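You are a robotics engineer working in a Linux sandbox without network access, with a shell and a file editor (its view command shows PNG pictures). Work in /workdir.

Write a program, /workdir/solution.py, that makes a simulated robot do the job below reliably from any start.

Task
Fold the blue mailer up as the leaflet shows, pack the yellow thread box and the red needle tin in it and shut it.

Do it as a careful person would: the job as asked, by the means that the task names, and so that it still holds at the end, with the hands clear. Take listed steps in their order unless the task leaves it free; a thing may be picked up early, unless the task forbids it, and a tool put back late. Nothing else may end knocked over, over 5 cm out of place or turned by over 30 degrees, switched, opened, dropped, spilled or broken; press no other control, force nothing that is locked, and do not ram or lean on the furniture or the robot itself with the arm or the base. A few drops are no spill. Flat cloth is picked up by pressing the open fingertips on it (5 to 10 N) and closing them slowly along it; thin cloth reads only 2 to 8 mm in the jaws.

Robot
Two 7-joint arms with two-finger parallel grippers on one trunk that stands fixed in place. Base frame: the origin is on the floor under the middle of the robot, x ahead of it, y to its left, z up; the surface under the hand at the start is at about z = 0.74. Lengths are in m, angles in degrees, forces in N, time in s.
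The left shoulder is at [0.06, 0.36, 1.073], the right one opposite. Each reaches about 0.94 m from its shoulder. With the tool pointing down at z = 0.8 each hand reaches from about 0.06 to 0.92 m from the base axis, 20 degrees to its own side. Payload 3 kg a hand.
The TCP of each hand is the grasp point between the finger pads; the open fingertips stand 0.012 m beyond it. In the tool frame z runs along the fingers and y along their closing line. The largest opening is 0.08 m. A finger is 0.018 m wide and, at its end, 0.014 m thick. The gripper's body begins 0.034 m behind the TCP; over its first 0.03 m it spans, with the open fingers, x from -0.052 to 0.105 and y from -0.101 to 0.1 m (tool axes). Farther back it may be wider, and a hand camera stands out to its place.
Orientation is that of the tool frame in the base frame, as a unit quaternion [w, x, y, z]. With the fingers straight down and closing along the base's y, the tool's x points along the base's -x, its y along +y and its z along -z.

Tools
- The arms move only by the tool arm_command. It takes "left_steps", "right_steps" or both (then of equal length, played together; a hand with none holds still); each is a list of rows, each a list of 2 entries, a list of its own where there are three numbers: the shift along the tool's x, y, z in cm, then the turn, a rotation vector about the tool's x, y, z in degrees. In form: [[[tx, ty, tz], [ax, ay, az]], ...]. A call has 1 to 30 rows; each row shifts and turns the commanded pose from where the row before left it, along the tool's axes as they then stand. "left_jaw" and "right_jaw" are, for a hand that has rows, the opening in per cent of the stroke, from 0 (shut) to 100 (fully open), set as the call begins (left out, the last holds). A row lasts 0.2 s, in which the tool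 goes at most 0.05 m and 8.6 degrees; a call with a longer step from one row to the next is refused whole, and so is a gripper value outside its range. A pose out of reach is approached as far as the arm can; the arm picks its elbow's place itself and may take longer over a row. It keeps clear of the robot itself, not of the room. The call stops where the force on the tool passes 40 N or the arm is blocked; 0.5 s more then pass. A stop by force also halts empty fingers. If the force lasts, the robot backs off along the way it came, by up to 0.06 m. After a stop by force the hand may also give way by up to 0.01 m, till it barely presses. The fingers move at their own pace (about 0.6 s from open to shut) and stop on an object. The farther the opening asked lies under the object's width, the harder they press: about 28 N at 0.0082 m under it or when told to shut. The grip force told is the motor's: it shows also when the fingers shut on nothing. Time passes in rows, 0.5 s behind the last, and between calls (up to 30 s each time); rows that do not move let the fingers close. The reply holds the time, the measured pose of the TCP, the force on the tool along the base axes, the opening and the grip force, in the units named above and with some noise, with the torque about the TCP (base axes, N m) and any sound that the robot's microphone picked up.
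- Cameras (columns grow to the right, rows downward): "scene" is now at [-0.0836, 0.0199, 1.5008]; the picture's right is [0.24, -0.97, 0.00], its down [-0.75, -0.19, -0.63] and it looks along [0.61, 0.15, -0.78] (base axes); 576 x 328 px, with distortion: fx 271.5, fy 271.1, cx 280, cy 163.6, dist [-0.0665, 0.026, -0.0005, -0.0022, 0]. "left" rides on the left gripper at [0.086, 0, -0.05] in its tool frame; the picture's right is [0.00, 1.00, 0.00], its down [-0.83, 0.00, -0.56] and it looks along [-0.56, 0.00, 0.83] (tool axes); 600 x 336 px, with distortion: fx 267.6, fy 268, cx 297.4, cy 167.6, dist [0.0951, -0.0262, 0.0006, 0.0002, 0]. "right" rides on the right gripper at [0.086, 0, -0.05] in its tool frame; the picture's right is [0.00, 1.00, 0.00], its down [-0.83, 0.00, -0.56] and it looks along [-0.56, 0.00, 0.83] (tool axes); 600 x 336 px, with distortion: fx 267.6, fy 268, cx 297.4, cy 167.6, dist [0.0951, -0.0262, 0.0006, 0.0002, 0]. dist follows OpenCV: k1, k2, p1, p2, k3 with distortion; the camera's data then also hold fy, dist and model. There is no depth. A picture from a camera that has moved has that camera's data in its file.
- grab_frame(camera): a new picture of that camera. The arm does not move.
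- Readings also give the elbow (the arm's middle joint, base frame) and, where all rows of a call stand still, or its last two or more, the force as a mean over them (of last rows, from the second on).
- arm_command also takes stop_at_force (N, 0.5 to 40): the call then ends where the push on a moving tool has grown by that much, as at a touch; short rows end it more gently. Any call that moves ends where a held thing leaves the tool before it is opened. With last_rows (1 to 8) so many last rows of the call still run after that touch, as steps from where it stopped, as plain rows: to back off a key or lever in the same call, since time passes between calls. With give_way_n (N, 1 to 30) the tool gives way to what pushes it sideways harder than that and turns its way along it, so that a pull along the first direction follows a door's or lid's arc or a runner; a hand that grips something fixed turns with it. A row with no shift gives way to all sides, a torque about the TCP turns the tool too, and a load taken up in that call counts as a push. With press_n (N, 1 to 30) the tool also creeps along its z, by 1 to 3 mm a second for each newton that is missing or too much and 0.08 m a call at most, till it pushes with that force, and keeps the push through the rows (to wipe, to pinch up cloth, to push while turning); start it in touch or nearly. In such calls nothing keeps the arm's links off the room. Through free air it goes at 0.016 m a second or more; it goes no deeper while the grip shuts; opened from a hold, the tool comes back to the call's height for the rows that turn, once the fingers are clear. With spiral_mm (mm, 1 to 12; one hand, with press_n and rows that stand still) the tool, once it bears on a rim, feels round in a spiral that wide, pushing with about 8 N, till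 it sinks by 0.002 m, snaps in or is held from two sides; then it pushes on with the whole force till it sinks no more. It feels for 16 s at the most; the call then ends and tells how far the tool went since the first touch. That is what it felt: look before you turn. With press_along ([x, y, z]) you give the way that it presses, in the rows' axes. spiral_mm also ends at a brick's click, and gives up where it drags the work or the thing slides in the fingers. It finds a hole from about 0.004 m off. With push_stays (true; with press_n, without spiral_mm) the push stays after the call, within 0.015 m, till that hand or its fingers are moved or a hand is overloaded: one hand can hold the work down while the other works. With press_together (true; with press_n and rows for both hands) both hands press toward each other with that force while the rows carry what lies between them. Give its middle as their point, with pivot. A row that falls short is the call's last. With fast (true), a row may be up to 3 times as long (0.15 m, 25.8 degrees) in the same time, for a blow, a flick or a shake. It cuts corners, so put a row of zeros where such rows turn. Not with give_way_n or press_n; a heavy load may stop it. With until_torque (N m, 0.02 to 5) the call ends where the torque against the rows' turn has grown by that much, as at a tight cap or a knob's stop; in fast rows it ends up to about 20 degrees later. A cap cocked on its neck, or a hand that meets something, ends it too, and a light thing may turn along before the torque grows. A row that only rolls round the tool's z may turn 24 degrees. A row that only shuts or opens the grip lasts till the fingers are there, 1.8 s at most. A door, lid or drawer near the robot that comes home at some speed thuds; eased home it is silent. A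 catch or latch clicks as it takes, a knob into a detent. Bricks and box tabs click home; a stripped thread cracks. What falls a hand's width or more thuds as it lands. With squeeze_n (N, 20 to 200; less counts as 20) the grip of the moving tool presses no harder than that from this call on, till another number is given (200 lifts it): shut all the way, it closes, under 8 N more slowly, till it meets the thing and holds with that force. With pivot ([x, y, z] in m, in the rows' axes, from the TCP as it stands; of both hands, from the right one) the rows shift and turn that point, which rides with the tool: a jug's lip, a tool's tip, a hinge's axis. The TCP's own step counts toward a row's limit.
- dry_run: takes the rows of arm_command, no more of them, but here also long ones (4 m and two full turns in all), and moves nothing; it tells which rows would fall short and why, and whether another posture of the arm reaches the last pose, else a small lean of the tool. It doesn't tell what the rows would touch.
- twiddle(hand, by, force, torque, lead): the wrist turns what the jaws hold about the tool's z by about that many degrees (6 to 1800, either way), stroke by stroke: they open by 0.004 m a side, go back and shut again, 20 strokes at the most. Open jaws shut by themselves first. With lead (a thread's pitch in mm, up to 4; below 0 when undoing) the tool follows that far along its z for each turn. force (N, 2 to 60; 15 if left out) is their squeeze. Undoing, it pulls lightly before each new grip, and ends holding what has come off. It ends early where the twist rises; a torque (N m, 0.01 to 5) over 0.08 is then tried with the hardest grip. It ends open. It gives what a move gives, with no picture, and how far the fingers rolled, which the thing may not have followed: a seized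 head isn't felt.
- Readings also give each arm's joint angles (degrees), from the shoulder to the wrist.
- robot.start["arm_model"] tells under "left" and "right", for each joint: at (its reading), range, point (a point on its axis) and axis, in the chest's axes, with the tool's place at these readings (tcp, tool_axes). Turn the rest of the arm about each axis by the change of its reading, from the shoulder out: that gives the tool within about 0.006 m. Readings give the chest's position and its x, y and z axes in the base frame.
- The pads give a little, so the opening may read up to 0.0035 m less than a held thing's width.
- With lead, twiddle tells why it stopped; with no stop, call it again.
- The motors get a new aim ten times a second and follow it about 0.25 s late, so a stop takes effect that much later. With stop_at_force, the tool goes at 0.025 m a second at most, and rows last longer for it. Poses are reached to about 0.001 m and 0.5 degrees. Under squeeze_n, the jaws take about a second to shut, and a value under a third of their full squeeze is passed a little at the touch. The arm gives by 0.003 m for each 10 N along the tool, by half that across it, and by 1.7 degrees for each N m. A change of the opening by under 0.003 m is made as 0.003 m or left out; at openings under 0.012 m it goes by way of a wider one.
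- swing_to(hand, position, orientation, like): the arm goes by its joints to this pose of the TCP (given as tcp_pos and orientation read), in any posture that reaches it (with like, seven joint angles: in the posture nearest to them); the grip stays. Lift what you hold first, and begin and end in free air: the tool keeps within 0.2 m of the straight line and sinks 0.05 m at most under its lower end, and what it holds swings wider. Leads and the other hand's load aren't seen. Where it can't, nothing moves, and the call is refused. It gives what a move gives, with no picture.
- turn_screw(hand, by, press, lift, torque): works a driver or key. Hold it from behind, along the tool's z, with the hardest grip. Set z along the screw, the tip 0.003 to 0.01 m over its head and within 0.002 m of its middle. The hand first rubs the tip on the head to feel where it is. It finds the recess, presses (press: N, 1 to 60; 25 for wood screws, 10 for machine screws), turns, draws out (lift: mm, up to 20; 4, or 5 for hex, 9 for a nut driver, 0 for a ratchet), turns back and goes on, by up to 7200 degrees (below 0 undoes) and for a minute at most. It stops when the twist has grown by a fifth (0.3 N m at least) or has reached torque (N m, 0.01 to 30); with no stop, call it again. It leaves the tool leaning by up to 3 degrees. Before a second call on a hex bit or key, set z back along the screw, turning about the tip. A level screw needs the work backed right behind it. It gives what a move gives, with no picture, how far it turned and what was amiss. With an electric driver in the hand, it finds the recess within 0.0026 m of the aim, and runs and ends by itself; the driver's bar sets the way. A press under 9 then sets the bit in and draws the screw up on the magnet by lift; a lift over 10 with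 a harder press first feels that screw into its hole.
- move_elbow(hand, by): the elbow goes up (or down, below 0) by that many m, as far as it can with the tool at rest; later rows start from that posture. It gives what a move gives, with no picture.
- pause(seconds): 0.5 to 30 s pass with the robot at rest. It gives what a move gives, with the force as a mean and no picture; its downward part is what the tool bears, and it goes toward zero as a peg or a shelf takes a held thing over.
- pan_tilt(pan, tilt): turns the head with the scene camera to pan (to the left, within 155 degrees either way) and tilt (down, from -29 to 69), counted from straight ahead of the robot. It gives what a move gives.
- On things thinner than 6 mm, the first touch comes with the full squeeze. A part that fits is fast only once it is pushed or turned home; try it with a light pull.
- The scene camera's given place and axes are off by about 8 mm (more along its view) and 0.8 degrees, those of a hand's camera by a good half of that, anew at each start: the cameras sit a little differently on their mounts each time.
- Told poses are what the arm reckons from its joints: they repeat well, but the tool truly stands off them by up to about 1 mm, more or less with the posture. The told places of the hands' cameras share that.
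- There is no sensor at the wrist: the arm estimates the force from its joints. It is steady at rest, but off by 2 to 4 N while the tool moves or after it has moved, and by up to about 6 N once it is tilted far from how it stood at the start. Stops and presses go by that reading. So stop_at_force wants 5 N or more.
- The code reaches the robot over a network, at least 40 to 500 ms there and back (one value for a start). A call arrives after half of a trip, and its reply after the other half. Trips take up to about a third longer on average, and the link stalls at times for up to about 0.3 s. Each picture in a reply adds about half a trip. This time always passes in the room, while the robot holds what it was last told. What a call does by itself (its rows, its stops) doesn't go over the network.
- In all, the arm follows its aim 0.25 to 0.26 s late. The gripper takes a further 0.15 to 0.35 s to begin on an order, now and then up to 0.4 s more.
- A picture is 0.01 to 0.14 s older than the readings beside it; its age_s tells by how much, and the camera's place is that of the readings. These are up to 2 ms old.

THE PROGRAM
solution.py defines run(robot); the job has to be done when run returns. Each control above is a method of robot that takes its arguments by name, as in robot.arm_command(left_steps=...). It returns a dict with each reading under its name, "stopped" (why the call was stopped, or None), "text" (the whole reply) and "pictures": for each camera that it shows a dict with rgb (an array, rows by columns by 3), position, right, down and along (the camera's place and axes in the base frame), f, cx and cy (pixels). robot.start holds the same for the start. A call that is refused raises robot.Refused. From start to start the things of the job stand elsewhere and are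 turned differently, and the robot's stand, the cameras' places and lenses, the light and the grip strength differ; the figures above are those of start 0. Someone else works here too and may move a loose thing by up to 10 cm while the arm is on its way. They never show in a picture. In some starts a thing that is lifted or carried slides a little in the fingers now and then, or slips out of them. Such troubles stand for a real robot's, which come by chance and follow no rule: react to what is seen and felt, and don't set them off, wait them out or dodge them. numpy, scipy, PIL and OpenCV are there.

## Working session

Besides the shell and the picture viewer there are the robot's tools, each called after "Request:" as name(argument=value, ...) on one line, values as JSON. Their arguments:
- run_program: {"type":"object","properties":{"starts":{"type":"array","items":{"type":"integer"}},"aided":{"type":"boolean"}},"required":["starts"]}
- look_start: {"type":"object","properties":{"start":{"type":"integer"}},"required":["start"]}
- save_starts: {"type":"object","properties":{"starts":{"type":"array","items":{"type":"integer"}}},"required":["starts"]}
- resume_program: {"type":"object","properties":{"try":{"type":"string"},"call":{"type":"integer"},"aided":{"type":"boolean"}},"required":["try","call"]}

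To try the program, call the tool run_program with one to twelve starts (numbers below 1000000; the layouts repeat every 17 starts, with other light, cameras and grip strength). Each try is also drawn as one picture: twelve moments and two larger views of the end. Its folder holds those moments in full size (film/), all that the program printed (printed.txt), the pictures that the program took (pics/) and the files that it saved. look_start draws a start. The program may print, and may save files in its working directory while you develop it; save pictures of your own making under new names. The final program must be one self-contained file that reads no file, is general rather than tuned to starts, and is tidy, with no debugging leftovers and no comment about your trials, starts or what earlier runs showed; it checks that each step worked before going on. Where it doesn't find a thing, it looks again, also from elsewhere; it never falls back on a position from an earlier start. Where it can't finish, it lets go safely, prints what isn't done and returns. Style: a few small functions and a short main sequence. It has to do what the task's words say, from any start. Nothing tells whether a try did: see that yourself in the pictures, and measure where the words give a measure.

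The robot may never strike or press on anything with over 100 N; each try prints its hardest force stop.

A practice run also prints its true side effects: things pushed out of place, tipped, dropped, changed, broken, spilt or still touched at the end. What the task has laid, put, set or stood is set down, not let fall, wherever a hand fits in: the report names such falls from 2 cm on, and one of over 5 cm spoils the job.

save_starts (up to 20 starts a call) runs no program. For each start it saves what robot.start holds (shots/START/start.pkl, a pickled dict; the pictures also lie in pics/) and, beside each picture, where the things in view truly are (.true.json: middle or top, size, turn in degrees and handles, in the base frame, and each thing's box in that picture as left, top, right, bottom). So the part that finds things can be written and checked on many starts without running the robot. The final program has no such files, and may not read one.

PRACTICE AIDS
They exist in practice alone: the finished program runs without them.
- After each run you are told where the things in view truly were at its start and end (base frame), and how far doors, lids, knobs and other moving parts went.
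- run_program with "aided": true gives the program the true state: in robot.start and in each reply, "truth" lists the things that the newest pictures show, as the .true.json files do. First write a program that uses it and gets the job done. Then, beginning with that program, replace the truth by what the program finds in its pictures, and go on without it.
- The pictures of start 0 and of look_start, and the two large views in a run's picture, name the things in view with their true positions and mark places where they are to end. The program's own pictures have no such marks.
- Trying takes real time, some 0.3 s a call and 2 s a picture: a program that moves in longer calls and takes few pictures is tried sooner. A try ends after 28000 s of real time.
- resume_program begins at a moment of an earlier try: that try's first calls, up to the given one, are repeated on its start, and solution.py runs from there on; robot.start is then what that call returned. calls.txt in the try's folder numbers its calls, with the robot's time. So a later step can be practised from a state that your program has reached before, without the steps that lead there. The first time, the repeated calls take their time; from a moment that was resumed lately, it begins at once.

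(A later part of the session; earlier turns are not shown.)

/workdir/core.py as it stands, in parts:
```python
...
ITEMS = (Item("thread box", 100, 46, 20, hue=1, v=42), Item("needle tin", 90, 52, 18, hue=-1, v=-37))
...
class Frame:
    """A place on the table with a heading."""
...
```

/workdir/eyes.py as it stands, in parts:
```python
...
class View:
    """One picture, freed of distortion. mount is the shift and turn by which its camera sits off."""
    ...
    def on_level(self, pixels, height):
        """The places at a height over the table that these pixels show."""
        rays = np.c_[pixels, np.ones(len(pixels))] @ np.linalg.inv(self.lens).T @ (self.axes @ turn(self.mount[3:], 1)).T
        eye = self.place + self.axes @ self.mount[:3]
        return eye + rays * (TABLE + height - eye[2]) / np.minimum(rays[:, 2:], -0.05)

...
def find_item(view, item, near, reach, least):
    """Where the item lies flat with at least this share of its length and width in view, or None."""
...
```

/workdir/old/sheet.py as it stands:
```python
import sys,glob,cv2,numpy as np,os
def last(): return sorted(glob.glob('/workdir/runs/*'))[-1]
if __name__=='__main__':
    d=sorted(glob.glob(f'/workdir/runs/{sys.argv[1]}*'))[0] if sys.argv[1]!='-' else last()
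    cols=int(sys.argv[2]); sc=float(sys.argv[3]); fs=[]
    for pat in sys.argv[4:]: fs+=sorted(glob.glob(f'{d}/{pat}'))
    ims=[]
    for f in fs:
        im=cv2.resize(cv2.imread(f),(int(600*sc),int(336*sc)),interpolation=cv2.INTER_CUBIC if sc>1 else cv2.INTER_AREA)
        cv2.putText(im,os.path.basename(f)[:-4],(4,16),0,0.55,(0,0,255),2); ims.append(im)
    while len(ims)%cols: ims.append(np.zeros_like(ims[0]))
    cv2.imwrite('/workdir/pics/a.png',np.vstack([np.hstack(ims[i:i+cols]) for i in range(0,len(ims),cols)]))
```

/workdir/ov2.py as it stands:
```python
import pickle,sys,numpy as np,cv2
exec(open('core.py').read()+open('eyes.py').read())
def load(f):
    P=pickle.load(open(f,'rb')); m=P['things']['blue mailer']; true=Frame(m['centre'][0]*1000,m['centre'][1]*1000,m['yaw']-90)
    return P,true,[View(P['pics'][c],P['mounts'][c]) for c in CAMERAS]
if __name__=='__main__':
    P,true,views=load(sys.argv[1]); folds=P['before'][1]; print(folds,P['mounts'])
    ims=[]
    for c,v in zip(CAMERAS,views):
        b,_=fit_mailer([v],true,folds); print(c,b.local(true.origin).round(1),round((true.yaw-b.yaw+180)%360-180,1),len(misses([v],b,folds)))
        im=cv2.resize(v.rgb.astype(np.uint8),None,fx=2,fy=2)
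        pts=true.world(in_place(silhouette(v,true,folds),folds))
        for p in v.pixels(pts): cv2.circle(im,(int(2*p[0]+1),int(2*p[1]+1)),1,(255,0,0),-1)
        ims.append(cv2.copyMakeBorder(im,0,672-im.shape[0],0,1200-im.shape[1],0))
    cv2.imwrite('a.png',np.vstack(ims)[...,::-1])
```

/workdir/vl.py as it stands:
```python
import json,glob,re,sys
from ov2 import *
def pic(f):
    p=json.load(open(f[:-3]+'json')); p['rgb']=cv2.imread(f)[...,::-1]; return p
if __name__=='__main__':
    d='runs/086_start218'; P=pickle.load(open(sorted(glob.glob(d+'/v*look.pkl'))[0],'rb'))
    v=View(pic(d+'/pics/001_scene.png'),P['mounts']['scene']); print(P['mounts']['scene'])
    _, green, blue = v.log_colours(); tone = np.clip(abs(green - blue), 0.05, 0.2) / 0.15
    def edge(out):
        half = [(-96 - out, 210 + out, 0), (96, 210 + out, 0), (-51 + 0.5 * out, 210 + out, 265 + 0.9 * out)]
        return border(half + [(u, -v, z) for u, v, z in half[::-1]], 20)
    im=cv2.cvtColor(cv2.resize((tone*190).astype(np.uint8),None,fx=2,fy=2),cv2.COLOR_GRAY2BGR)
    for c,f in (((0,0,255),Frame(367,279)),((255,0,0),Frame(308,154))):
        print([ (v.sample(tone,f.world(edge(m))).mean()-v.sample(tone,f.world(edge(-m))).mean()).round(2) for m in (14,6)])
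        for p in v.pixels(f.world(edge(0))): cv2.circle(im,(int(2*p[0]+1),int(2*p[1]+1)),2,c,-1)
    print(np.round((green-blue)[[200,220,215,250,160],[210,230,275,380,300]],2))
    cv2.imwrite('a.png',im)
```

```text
truly, at the end (base frame, m): blue mailer right wall top middle [0.709, -0.117, 0.805], turned to 88.7 degrees (shut 90.0, open 0.0); blue mailer right lid wing middle [0.7, -0.117, 0.779], turned to 90.6 degrees (shut 90.0, open 0.0); blue mailer right outer wall middle [0.712, -0.118, 0.773], turned to 89.6 degrees (shut 90.0, open 0.0); blue mailer right inner wall middle [0.705, -0.117, 0.774], turned to 90.7 degrees (shut 90.0, open 0.0); blue mailer lid middle [0.613, -0.114, 0.802], turned to 91.3 degrees (shut 90.0, open 0.0); blue mailer front wall middle [0.611, -0.176, 0.773], turned to 89.4 degrees (shut 90.0, open 0.0); blue mailer tuck flap middle [0.612, -0.173, 0.772], turned to 88.3 degrees (shut 90.0, open 0.0); blue mailer back wall middle [0.615, -0.053, 0.773], turned to 90.9 degrees (shut 90.0, open 0.0); blue mailer left wall top middle [0.518, -0.111, 0.805], turned to 87.6 degrees (shut 90.0, open 0.0); blue mailer left lid wing middle [0.527, -0.111, 0.779], turned to 90.3 degrees (shut 90.0, open 0.0); blue mailer left inner wall middle [0.522, -0.111, 0.774], turned to 91.8 degrees (shut 90.0, open 0.0); blue mailer left outer wall middle [0.515, -0.111, 0.773], turned to 89.6 degrees (shut 90.0, open 0.0); posting tray middle [0.583, 0.259, 0.746], turned 72.0 degrees; mailer leaflet middle [0.336, 0.183, 0.873], turned 87.0 degrees
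truly, parts that move: blue mailer left back ear turns from 90 (shut) to 0 (open) degrees: 0 at the start, -0.3 to 149.7 on the way, 89.5 at the end; blue mailer back wall turns from 90 (shut) to 0 (open) degrees: -0 at the start, -0 to 137.8 on the way, 90.9 at the end; blue mailer left outer wall turns from 90 (shut) to 0 (open) degrees: 0 at the start, -2.7 to 90.4 on the way, 89.6 at the end; blue mailer left lid wing turns from 90 (shut) to 0 (open) degrees: 0 at the start, 0 to 158 on the way, 90.3 at the end; blue mailer left wall top turns from 90 (shut) to 0 (open) degrees: 0 at the start, 0 to 97.5 on the way, 87.6 at the end; blue mailer left inner wall turns from 90 (shut) to 0 (open) degrees: 0 at the start, 0 to 111.2 on the way, 91.8 at the end; blue mailer lid turns from 90 (shut) to 0 (open) degrees: -0 at the start, -2.6 to 91.3 on the way, 91.3 at the end; blue mailer left front ear turns from 90 (shut) to 0 (open) degrees: -0 at the start, -21.5 to 147 on the way, 89.5 at the end
The mailer is folded, packed and shut.

start 233: the program ran to its end; ended at 662 s after 338 calls; force stops 0; side effects: none; picture: runs/088_start233/film.png
truly, at the start (base frame, m): blue mailer middle [0.723, -0.212, 0.741], turned 73.0 degrees; yellow thread box middle [0.724, 0.288, 0.754], turned -68.0 degrees; blue mailer inside top [0.719, -0.211, 0.743], turned 73.0 degrees; red needle tin middle [0.643, 0.25, 0.753], turned -61.0 degrees; mailer leaflet middle [0.444, 0.178, 0.873], turned 89.0 degrees; blue mailer left back ear middle [0.599, -0.301, 0.741], turned to 0.0 degrees (shut 90.0, open 0.0); blue mailer back wall middle [0.634, -0.184, 0.741], turned to -0.0 degrees (shut 90.0, open 0.0); blue mailer left outer wall middle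 [0.684, -0.336, 0.741], turned to 0.0 degrees (shut 90.0, open 0.0); blue mailer left wall top middle [0.673, -0.369, 0.741], turned to 0.0 degrees (shut 90.0, open 0.0); posting tray middle [0.684, 0.269, 0.746], turned -65.0 degrees; blue mailer left lid wing middle [0.513, -0.262, 0.741], turned to 0.0 degrees (shut 90.0, open 0.0); blue mailer lid middle [0.547, -0.157, 0.741], turned to -0.0 degrees (shut 90.0, open 0.0); blue mailer left inner wall middle [0.663, -0.402, 0.741], turned to 0.0 degrees (shut 90.0, open 0.0); blue mailer left front ear middle [0.774, -0.356, 0.741], turned to -0.0 degrees (shut 90.0, open 0.0); blue mailer front wall middle [0.811, -0.24, 0.741], turned to 0.0 degrees (shut 90.0, open 0.0); blue mailer right back ear middle [0.672, -0.068, 0.741], turned to 0.0 degrees (shut 90.0, open 0.0)
truly, at the end (base frame, m): blue mailer right wall top middle [0.795, -0.113, 0.805], turned to 89.1 degrees (shut 90.0, open 0.0); blue mailer right lid wing middle [0.787, -0.112, 0.779], turned to 89.4 degrees (shut 90.0, open 0.0); blue mailer right outer wall middle [0.798, -0.113, 0.773], turned to 89.6 degrees (shut 90.0, open 0.0); blue mailer right inner wall middle [0.791, -0.113, 0.774], turned to 90.3 degrees (shut 90.0, open 0.0); blue mailer lid middle [0.699, -0.111, 0.802], turned to 91.3 degrees (shut 90.0, open 0.0); blue mailer front wall middle [0.699, -0.173, 0.773], turned to 89.4 degrees (shut 90.0, open 0.0); blue mailer tuck flap middle [0.699, -0.17, 0.772], turned to 88.3 degrees (shut 90.0, open 0.0); blue mailer back wall middle [0.7, -0.051, 0.773], turned to 90.9 degrees (shut 90.0, open 0.0); blue mailer left wall top middle [0.604, -0.11, 0.805], turned to 87.5 degrees (shut 90.0, open 0.0); blue mailer left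 inner wall middle [0.608, -0.11, 0.774], turned to 91.8 degrees (shut 90.0, open 0.0); blue mailer left outer wall middle [0.601, -0.11, 0.773], turned to 89.6 degrees (shut 90.0, open 0.0); posting tray middle [0.684, 0.269, 0.746], turned -65.0 degrees; mailer leaflet middle [0.444, 0.178, 0.873], turned 89.0 degrees
truly, parts that move: blue mailer left back ear turns from 90 (shut) to 0 (open) degrees: 0 at the start, -0.3 to 154.3 on the way, 89.5 at the end; blue mailer back wall turns from 90 (shut) to 0 (open) degrees: -0 at the start, -0 to 137.7 on the way, 90.9 at the end; blue mailer left outer wall turns from 90 (shut) to 0 (open) degrees: 0 at the start, -2.6 to 90.4 on the way, 89.6 at the end; blue mailer left wall top turns from 90 (shut) to 0 (open) degrees: 0 at the start, 0 to 97 on the way, 87.5 at the end; blue mailer left lid wing turns from 90 (shut) to 0 (open) degrees: 0 at the start, 0 to 159.7 on the way, 90.8 at the end; blue mailer lid turns from 90 (shut) to 0 (open) degrees: -0 at the start, -3.9 to 91.3 on the way, 91.3 at the end; blue mailer left inner wall turns from 90 (shut) to 0 (open) degrees: 0 at the start, 0 to 110.4 on the way, 91.8 at the end; blue mailer left front ear turns from 90 (shut) to 0 (open) degrees: -0 at the start, -18.7 to 147.5 on the way, 89.5 at the end
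The mailer is folded, packed and shut.

start 234: the program ran to its end; ended at 661 s after 324 calls; force stops 0; side effects: none; picture: runs/088_start234/film.png
truly, at the start (base frame, m): blue mailer middle [0.687, -0.242, 0.741], turned 97.0 degrees; yellow thread box middle [0.695, 0.163, 0.754], turned -163.0 degrees; blue mailer inside top [0.683, -0.243, 0.743], turned 97.0 degrees; red needle tin middle [0.665, 0.248, 0.753], turned -156.0 degrees; mailer leaflet middle [0.439, 0.125, 0.873], turned 91.0 degrees; blue mailer back wall middle [0.594, -0.254, 0.741], turned to -0.0 degrees (shut 90.0, open 0.0); blue mailer lid middle [0.504, -0.266, 0.741], turned to -0.0 degrees (shut 90.0, open 0.0); blue mailer left back ear middle [0.612, -0.375, 0.741], turned to 0.0 degrees (shut 90.0, open 0.0); blue mailer right back ear middle [0.58, -0.132, 0.741], turned to 0.0 degrees (shut 90.0, open 0.0); blue mailer left lid wing middle [0.517, -0.375, 0.741], turned to 0.0 degrees (shut 90.0, open 0.0); blue mailer right lid wing middle [0.489, -0.156, 0.741], turned to 0.0 degrees (shut 90.0, open 0.0); blue mailer tuck flap middle [0.417, -0.277, 0.741], turned to -0.0 degrees (shut 90.0, open 0.0); blue mailer left outer wall middle [0.703, -0.371, 0.741], turned to 0.0 degrees (shut 90.0, open 0.0); blue mailer right outer wall middle [0.67, -0.113, 0.741], turned to 0.0 degrees (shut 90.0, open 0.0); blue mailer left wall top middle [0.708, -0.406, 0.741], turned to 0.0 degrees (shut 90.0, open 0.0); blue mailer right wall top middle [0.666, -0.079, 0.741], turned to 0.0 degrees (shut 90.0, open 0.0)
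truly, at the end (base frame, m): blue mailer right wall top middle [0.793, -0.121, 0.805], turned to 88.1 degrees (shut 90.0, open 0.0); blue mailer right lid wing middle [0.784, -0.12, 0.779], turned to 90.7 degrees (shut 90.0, open 0.0); blue mailer right inner wall middle [0.789, -0.121, 0.774], turned to 91.2 degrees (shut 90.0, open 0.0); blue mailer right outer wall middle [0.796, -0.121, 0.773], turned to 89.6 degrees (shut 90.0, open 0.0); blue mailer lid middle [0.698, -0.118, 0.802], turned to 91.2 degrees (shut 90.0, open 0.0); blue mailer front wall middle [0.696, -0.181, 0.773], turned to 89.4 degrees (shut 90.0, open 0.0); blue mailer tuck flap middle [0.696, -0.178, 0.772], turned to 88.4 degrees (shut 90.0, open 0.0); blue mailer back wall middle [0.699, -0.058, 0.773], turned to 91.0 degrees (shut 90.0, open 0.0); blue mailer left wall top middle [0.602, -0.117, 0.805], turned to 83.3 degrees (shut 90.0, open 0.0); blue mailer left lid wing middle [0.611, -0.117, 0.779], turned to 90.1 degrees (shut 90.0, open 0.0); blue mailer left inner wall middle [0.606, -0.117, 0.774], turned to 96.0 degrees (shut 90.0, open 0.0); blue mailer left outer wall middle [0.599, -0.117, 0.773], turned to 89.6 degrees (shut 90.0, open 0.0); posting tray middle [0.681, 0.205, 0.746], turned -161.0 degrees; mailer leaflet middle [0.439, 0.125, 0.873], turned 91.0 degrees
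truly, parts that move: blue mailer back wall turns from 90 (shut) to 0 (open) degrees: -0 at the start, -0 to 137.3 on the way, 91 at the end; blue mailer lid turns from 90 (shut) to 0 (open) degrees: -0 at the start, -2.5 to 91.2 on the way, 91.2 at the end; blue mailer left back ear turns from 90 (shut) to 0 (open) degrees: 0 at the start, -0.2 to 151.9 on the way, 89.6 at the end; blue mailer right back ear turns from 90 (shut) to 0 (open) degrees: 0 at the start, 0 to 148.5 on the way, 89.6 at the end; blue mailer left lid wing turns from 90 (shut) to 0 (open) degrees: 0 at the start, -0.9 to 157.9 on the way, 90.1 at the end; blue mailer right lid wing turns from 90 (shut) to 0 (open) degrees: 0 at the start, 0 to 159.8 on the way, 90.7 at the end; blue mailer tuck flap turns from 90 (shut) to 0 (open) degrees: -0 at the start, -0 to 123.5 on the way, 88.4 at the end; blue mailer left outer wall turns from 90 (shut) to 0 (open) degrees: 0 at the start, -2.2 to 90.4 on the way, 89.6 at the end
The mailer is folded, packed and shut.

start 235: the program ran to its end; ended at 769 s after 326 calls; force stops 0; side effects: none; picture: runs/088_start235/film.png
truly, at the start (base frame, m): blue mailer middle [0.654, -0.115, 0.741], turned 96.0 degrees; yellow thread box middle [0.635, 0.322, 0.754], turned -177.0 degrees; blue mailer inside top [0.65, -0.115, 0.743], turned 96.0 degrees; red needle tin middle [0.626, 0.412, 0.753], turned -170.0 degrees; mailer leaflet middle [0.367, 0.279, 0.873], turned 90.0 degrees; posting tray middle [0.631, 0.367, 0.746], turned -174.0 degrees; blue mailer back wall middle [0.561, -0.125, 0.741], turned to -0.0 degrees (shut 90.0, open 0.0); blue mailer lid middle [0.47, -0.134, 0.741], turned to -0.0 degrees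 (shut 90.0, open 0.0); blue mailer right back ear middle [0.55, -0.003, 0.741], turned to 0.0 degrees (shut 90.0, open 0.0); blue mailer left back ear middle [0.575, -0.246, 0.741], turned to 0.0 degrees (shut 90.0, open 0.0); blue mailer right lid wing middle [0.458, -0.025, 0.741], turned to 0.0 degrees (shut 90.0, open 0.0); blue mailer left lid wing middle [0.481, -0.244, 0.741], turned to 0.0 degrees (shut 90.0, open 0.0); blue mailer right outer wall middle [0.64, 0.014, 0.741], turned to 0.0 degrees (shut 90.0, open 0.0); blue mailer left outer wall middle [0.667, -0.244, 0.741], turned to 0.0 degrees (shut 90.0, open 0.0); blue mailer tuck flap middle [0.383, -0.143, 0.741], turned to -0.0 degrees (shut 90.0, open 0.0); blue mailer front wall middle [0.746, -0.105, 0.741], turned to 0.0 degrees (shut 90.0, open 0.0)
truly, at the end (base frame, m): blue mailer right wall top middle [0.736, -0.105, 0.805], turned to 88.1 degrees (shut 90.0, open 0.0); blue mailer right front ear middle [0.735, -0.139, 0.772], turned to 89.5 degrees (shut 90.0, open 0.0); blue mailer right lid wing middle [0.728, -0.104, 0.779], turned to 89.1 degrees (shut 90.0, open 0.0); blue mailer right inner wall middle [0.732, -0.105, 0.774], turned to 91.2 degrees (shut 90.0, open 0.0); blue mailer right outer wall middle [0.739, -0.105, 0.773], turned to 89.6 degrees (shut 90.0, open 0.0); blue mailer lid middle [0.64, -0.104, 0.802], turned to 91.2 degrees (shut 90.0, open 0.0); blue mailer front wall middle [0.64, -0.167, 0.773], turned to 89.3 degrees (shut 90.0, open 0.0); blue mailer tuck flap middle [0.64, -0.164, 0.772], turned to 88.4 degrees (shut 90.0, open 0.0); blue mailer back wall middle [0.64, -0.044, 0.773], turned to 91.0 degrees (shut 90.0, open 0.0); blue mailer left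 wall top middle [0.545, -0.105, 0.805], turned to 88.0 degrees (shut 90.0, open 0.0); blue mailer left inner wall middle [0.549, -0.105, 0.774], turned to 91.3 degrees (shut 90.0, open 0.0); blue mailer left outer wall middle [0.542, -0.105, 0.773], turned to 89.6 degrees (shut 90.0, open 0.0); posting tray middle [0.631, 0.367, 0.746], turned -174.0 degrees; mailer leaflet middle [0.367, 0.279, 0.873], turned 90.0 degrees
truly, parts that move: blue mailer back wall turns from 90 (shut) to 0 (open) degrees: -0 at the start, -0 to 137.8 on the way, 91 at the end; blue mailer lid turns from 90 (shut) to 0 (open) degrees: -0 at the start, -3.1 to 91.2 on the way, 91.2 at the end; blue mailer right back ear turns from 90 (shut) to 0 (open) degrees: 0 at the start, 0 to 140 on the way, 89.5 at the end; blue mailer left back ear turns from 90 (shut) to 0 (open) degrees: 0 at the start, -0.3 to 144.9 on the way, 89.6 at the end; blue mailer right lid wing turns from 90 (shut) to 0 (open) degrees: 0 at the start, 0 to 155.9 on the way, 89.1 at the end; blue mailer left lid wing turns from 90 (shut) to 0 (open) degrees: 0 at the start, 0 to 156.1 on the way, 89.1 at the end; blue mailer right outer wall turns from 90 (shut) to 0 (open) degrees: 0 at the start, -1.5 to 90.4 on the way, 89.6 at the end; blue mailer left outer wall turns from 90 (shut) to 0 (open) degrees: 0 at the start, -2.7 to 90.5 on the way, 89.6 at the end
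The mailer is folded, packed and shut.
```

```bash
cd /workdir && cp solution.py old/solution_088.py && for f in core eyes job; do cp $f.py old/${f}_088.py; done; ls runs/088_start227/pics | grep png | tr '\n' ' ' | cut -c1-2500; cat sheet.py
```

```text
000_left.png 000_right.png 000_scene.png 001_scene.png 005_scene.png 006_left.png 007_right.png 011_scene.png 012_left.png 013_right.png 016_left.png 018_left.png 021_left.png 023_scene.png 024_left.png 025_right.png 034_scene.png 035_left.png 036_right.png 038_scene.png 039_left.png 040_right.png 045_scene.png 046_left.png 047_right.png 069_scene.png 070_left.png 071_right.png 090_scene.png 091_left.png 092_right.png 094_scene.png 095_left.png 096_right.png 100_scene.png 101_left.png 102_right.png 112_scene.png 113_left.png 114_right.png 116_scene.png 117_left.png 118_right.png 121_scene.png 122_left.png 123_right.png 145_scene.png 146_left.png 147_right.png 182_scene.png 183_left.png 184_right.png 186_scene.png 187_left.png 188_right.png 193_scene.png 194_left.png 195_right.png 214_scene.png 215_left.png 216_right.png 244_scene.png 245_left.png 246_right.png 248_left.png 250_left.png 267_scene.png 268_left.png 269_right.png 271_left.png 273_left.png 278_scene.png 279_left.png 280_right.png 281_left.png 290_left.png 293_left.png 295_left.png 300_left.png 302_left.png 306_left.png 309_left.png 313_left.png 315_left.png 319_left.png 322_left.png 335_scene.png 336_left.png 337_right.png 339_left.png 341_left.png 345_left.png 347_left.png 352_left.png 354_left.png 358_left.png 360_left.png 364_left.png 366_left.png 380_scene.png 381_left.png 382_right.png 384_left.png 386_left.png 390_left.png 392_left.png 396_left.png 399_left.png 403_left.png 405_left.png 409_left.png 411_left.png 425_scene.png 426_left.png 427_right.png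 429_left.png 431_left.png 435_left.png 437_left.png 441_left.png 443_left.png 448_left.png 450_left.png 454_left.png 456_left.png 
import sys
from PIL import Image, ImageDraw
names=sys.argv[1:]; W=Image.new('RGB',(1200,336*((len(names)+1)//2)))
for i,n in enumerate(names):
    d,f=n.split(':'); im=Image.open(f'runs/{d}/pics/{f}.png').convert('RGB'); ImageDraw.Draw(im).text((4,4),n,fill='white'); W.paste(im,(600*(i%2),336*(i//2)))
W.save('a.png')
```

View /workdir/runs/088_start231/film.png

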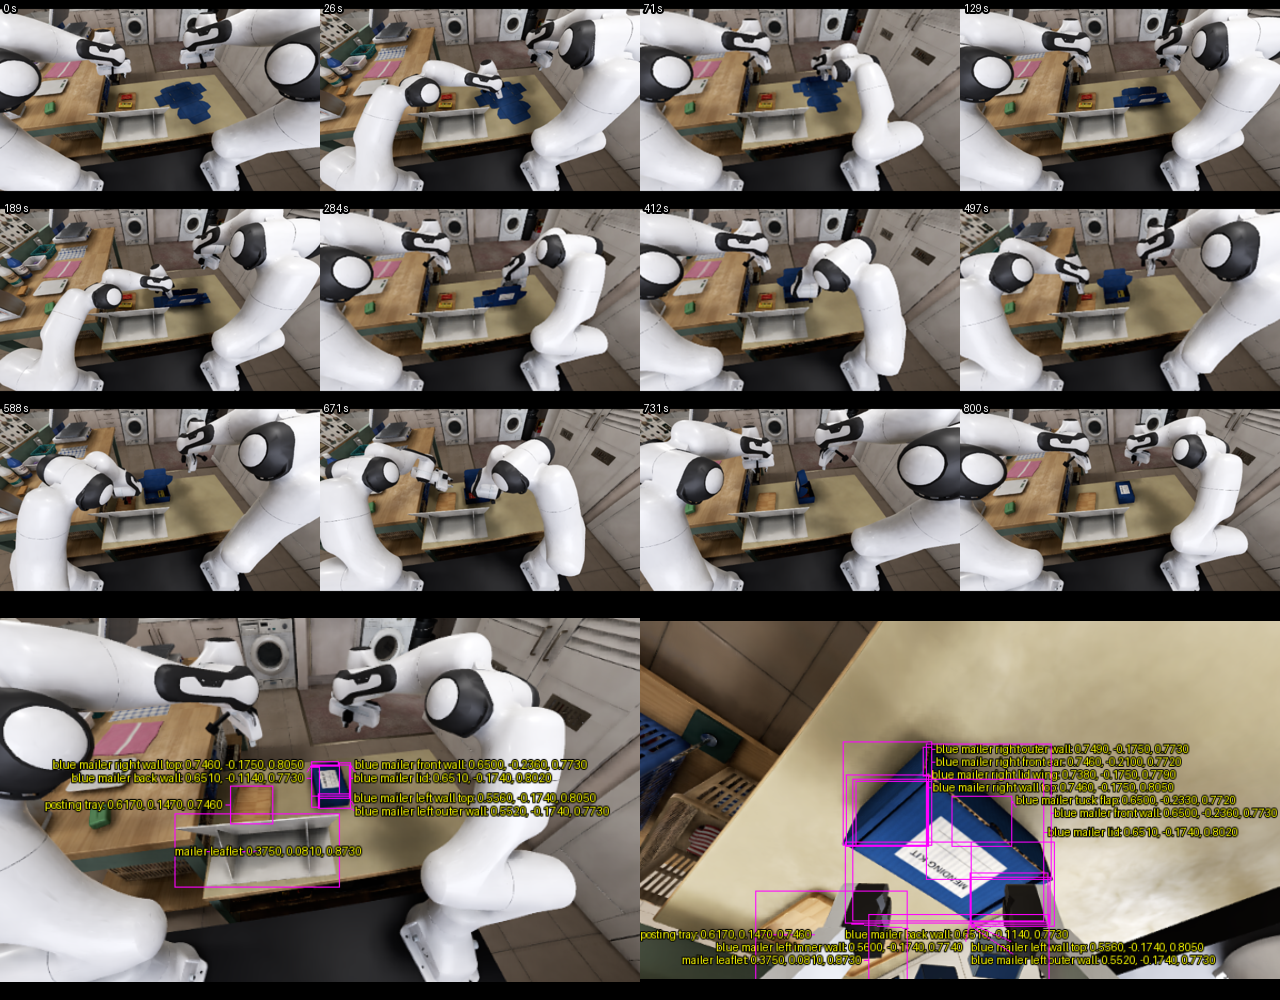

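```bash
cd /workdir && python sheet.py 088_start227:{248,250,271,273,293,295,302,322}_left && sed -n 246,325p runs/088_start227/calls.txt | awk '{printf "%s:%s:%s ", $1,$2,substr($4,1,4)}'
```

```text
246:518.6:grab 247:519.0:grab 248:519.6:grab 249:522.4:arm_ 250:524.1:arm_ 251:525.6:arm_ 252:526.9:arm_ 253:529.0:arm_ 254:530.9:arm_ 255:532.3:arm_ 256:533.9:arm_ 257:534.1:grab 258:537.1:arm_ 259:541.5:arm_ 260:541.7:grab 261:545.5:arm_ 262:545.7:grab 263:547.2:arm_ 264:552.8:arm_ 265:557.1:arm_ 266:557.3:grab 267:560.9:arm_ 268:561.1:grab 269:562.6:arm_ 270:568.0:arm_ 271:572.3:arm_ 272:572.5:grab 273:576.1:arm_ 274:576.4:grab 275:577.9:arm_ 276:583.5:arm_ 277:587.8:arm_ 278:587.9:grab 279:591.6:arm_ 280:591.7:grab 281:593.3:arm_ 282:598.7:arm_ 283:603.0:arm_ 284:603.2:grab 285:606.8:arm_ 286:607.0:grab 287:608.6:arm_ 288:614.2:arm_ 289:616.5:arm_ 290:618.2:arm_ 291:620.3:arm_ 292:622.6:arm_ 293:624.1:arm_ 294:625.0:arm_ 295:626.0:move 296:630.3:arm_ 297:631.4:arm_ 298:632.4:move 299:632.6:grab 300:632.9:grab 301:633.2:grab 302:637.6:arm_ 303:637.8:grab 304:641.5:arm_ 305:641.7:grab 306:643.2:arm_ 307:648.8:arm_ 308:653.0:arm_ 309:653.3:grab 310:656.9:arm_ 311:657.0:grab 312:658.6:arm_ 313:664.2:arm_ 314:668.5:arm_ 315:668.7:grab 316:672.3:arm_ 317:672.5:grab 318:674.0:arm_ 319:679.6:arm_ 320:683.9:arm_ 321:684.1:grab 322:687.7:arm_ 323:687.9:grab 324:689.5:arm_ 325:695.0:arm_ 
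```

View /workdir/a.png

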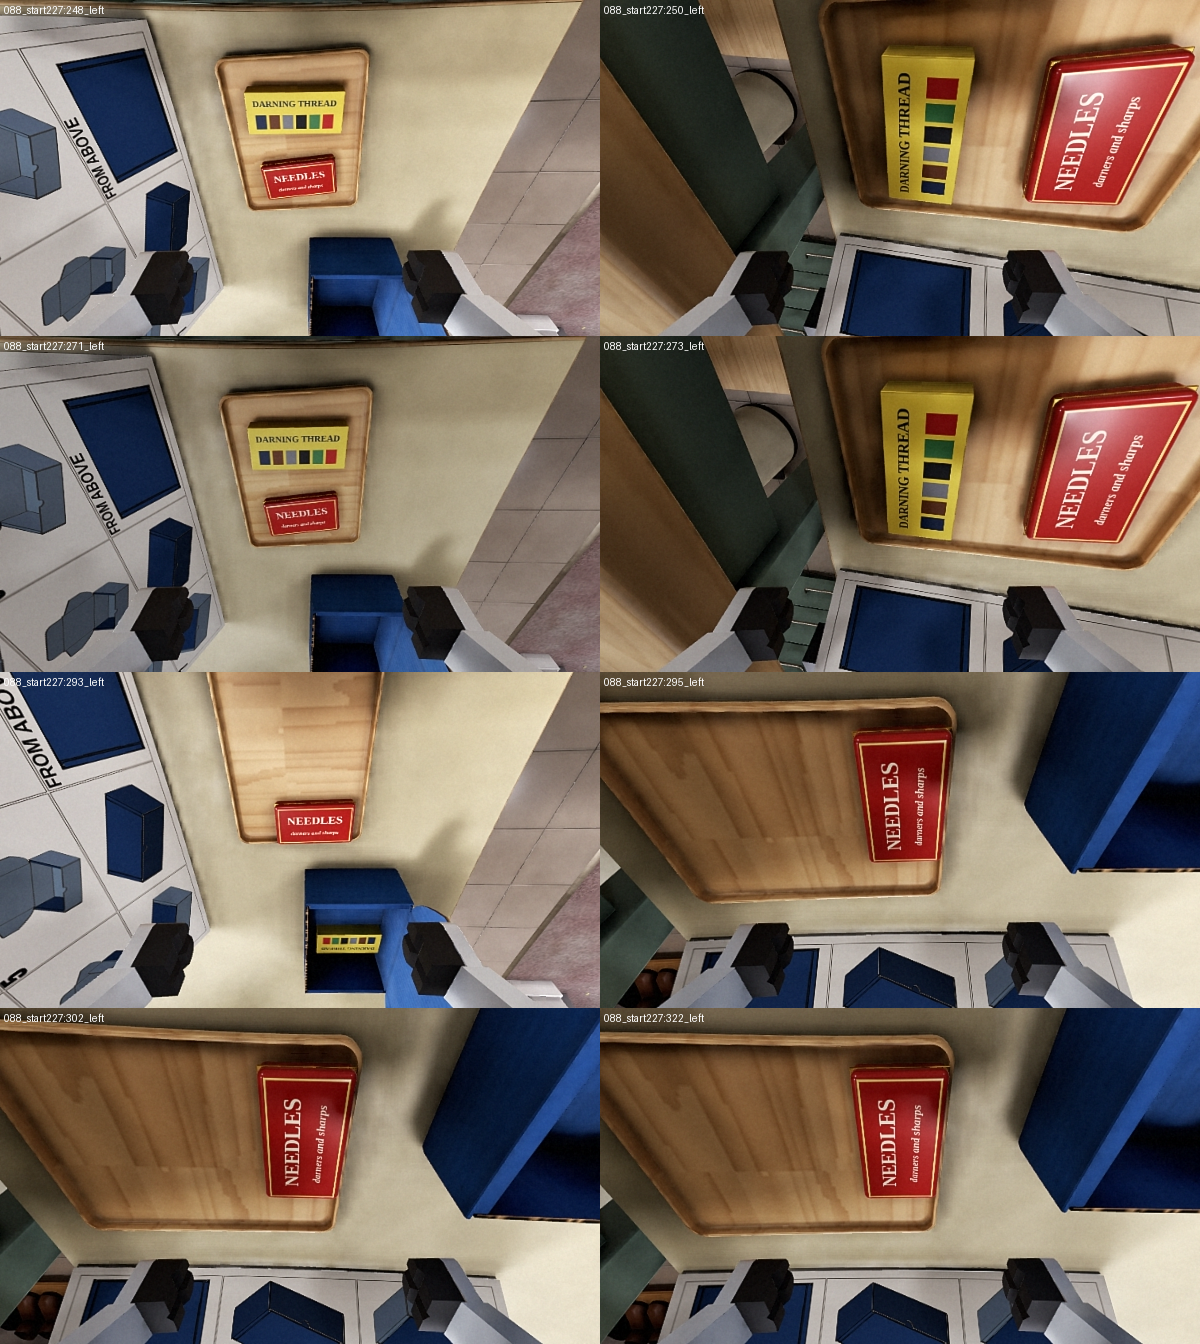

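```bash
cd /workdir && python sheet.py 088_start227:{278_scene,280_right,281_left,290_left} && sed -n 205,246p runs/088_start227/calls.txt | awk '{printf "%s:%s:%s ", $1,$2,substr($4,1,4)}'; python - <<'E'
import json,numpy as np
for n in (273,279,281):
    j=json.load(open(f'/workdir/runs/088_start227/pics/{n}_left.json')); R=np.c_[j['right'],j['down'],j['along']]
    A=np.c_[[0,1,0],[-.83,0,-.56],[-.56,0,.83]]; T=R@np.linalg.inv(A); print(n,(1000*(np.array(j['position'])-T@[.086,0,-.05]+.012*T[:,2])-[0,0,740]).round(1),T[:,2].round(2))
E
```

```text
205:440.2:arm_ 206:441.5:arm_ 207:443.8:arm_ 208:445.5:arm_ 209:448.0:arm_ 210:449.3:arm_ 211:452.2:arm_ 212:452.4:grab 213:452.7:grab 214:453.0:grab 215:455.9:arm_ 216:456.1:grab 217:460.1:arm_ 218:460.4:grab 219:461.9:arm_ 220:467.6:arm_ 221:469.4:arm_ 222:470.7:arm_ 223:473.4:arm_ 224:475.4:arm_ 225:477.7:arm_ 226:480.6:arm_ 227:482.9:arm_ 228:484.7:arm_ 229:485.6:arm_ 230:486.6:move 231:491.1:arm_ 232:492.1:arm_ 233:493.1:move 234:493.2:grab 235:493.6:grab 236:493.9:grab 237:498.5:arm_ 238:498.7:grab 239:502.6:arm_ 240:502.7:grab 241:504.2:arm_ 242:510.1:arm_ 243:512.5:arm_ 244:518.2:arm_ 245:518.3:grab 246:518.6:grab 273 [549.2 315.5 105. ] [-0.07  0.19 -0.98]
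279 [610.8 231.1  42.2] [ 0.07  0.   -1.  ]
281 [610.8 231.1  42.2] [ 0.07  0.   -1.  ]
```

View /workdir/a.png

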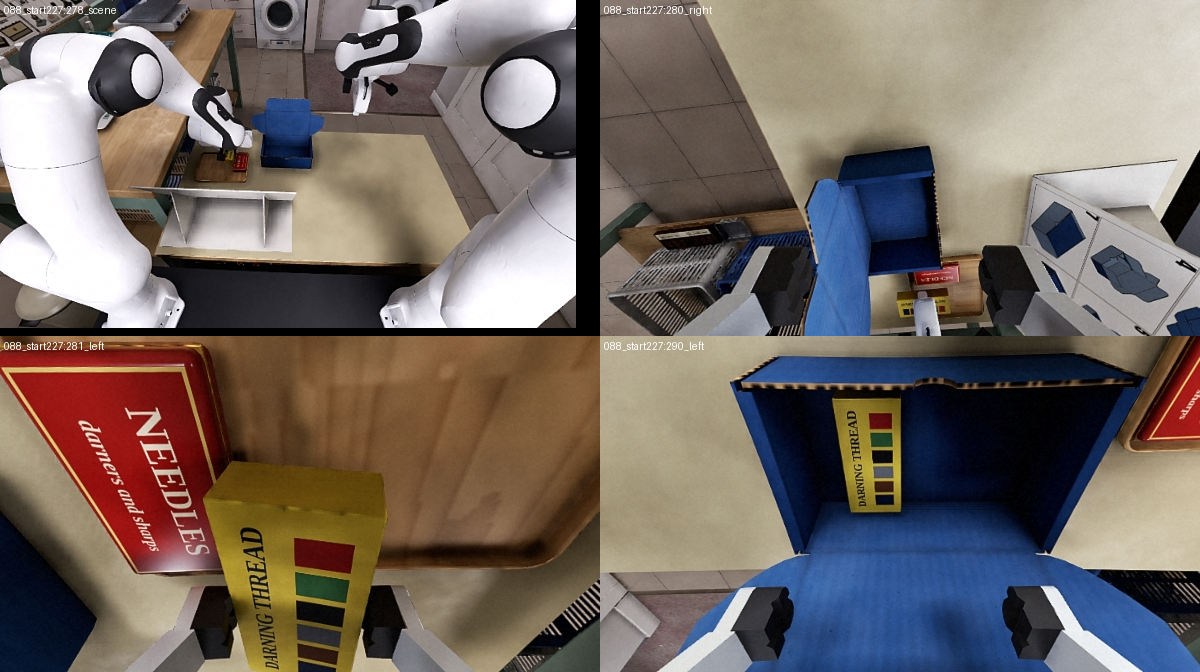

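```bash
cd /workdir && python - <<'E'
from vl import *
def at(n,px,h=13):
    p=pic(f'runs/088_start227/pics/{n}_left.png'); v=View(p,np.zeros(6))
    u=cv2.undistortPoints(np.array(px,float)[:,None],v.lens,np.array(p['dist']),P=v.lens)[:,0]
    print(n,v.on_level(u,h)[:,:2].round().tolist(),[(i.name,(round(q.x),round(q.y),round(q.yaw))) for i in ITEMS if (q:=find_item(v,i,Frame(560,250),300,0.6))])
at(248,[(246,210),(356,205)]); at(271,[(251,211),(358,205)]); at(273,[(545,236)]); at(281,[(545,232)]); at(293,[(241,171),(362,170)]); at(295,[(339,224),(358,27)]); at(322,[(333,223),(355,27)])
E
```

```text
248 [[481.0, 174.0], [629.0, 183.0]] [('thread box', (549, 319, 0)), ('needle tin', (554, 234, 7))]
271 [[485.0, 173.0], [629.0, 185.0]] [('thread box', (549, 320, 0)), ('needle tin', (554, 234, 7))]
273 [[490.0, 168.0]] [('thread box', (552, 317, 1)), ('needle tin', (561, 228, 9))]
281 [[626.0, 346.0]] [('thread box', (661, 232, 0)), ('needle tin', (571, 184, 2))]
293 [[490.0, 155.0], [638.0, 156.0]] [('thread box', (636, -32, 1)), ('needle tin', (578, 189, 0))]
295 [[493.0, 151.0], [639.0, 155.0]] [('needle tin', (586, 181, 1))]
322 [[495.0, 151.0], [640.0, 155.0]] [('needle tin', (586, 181, 1))]
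```

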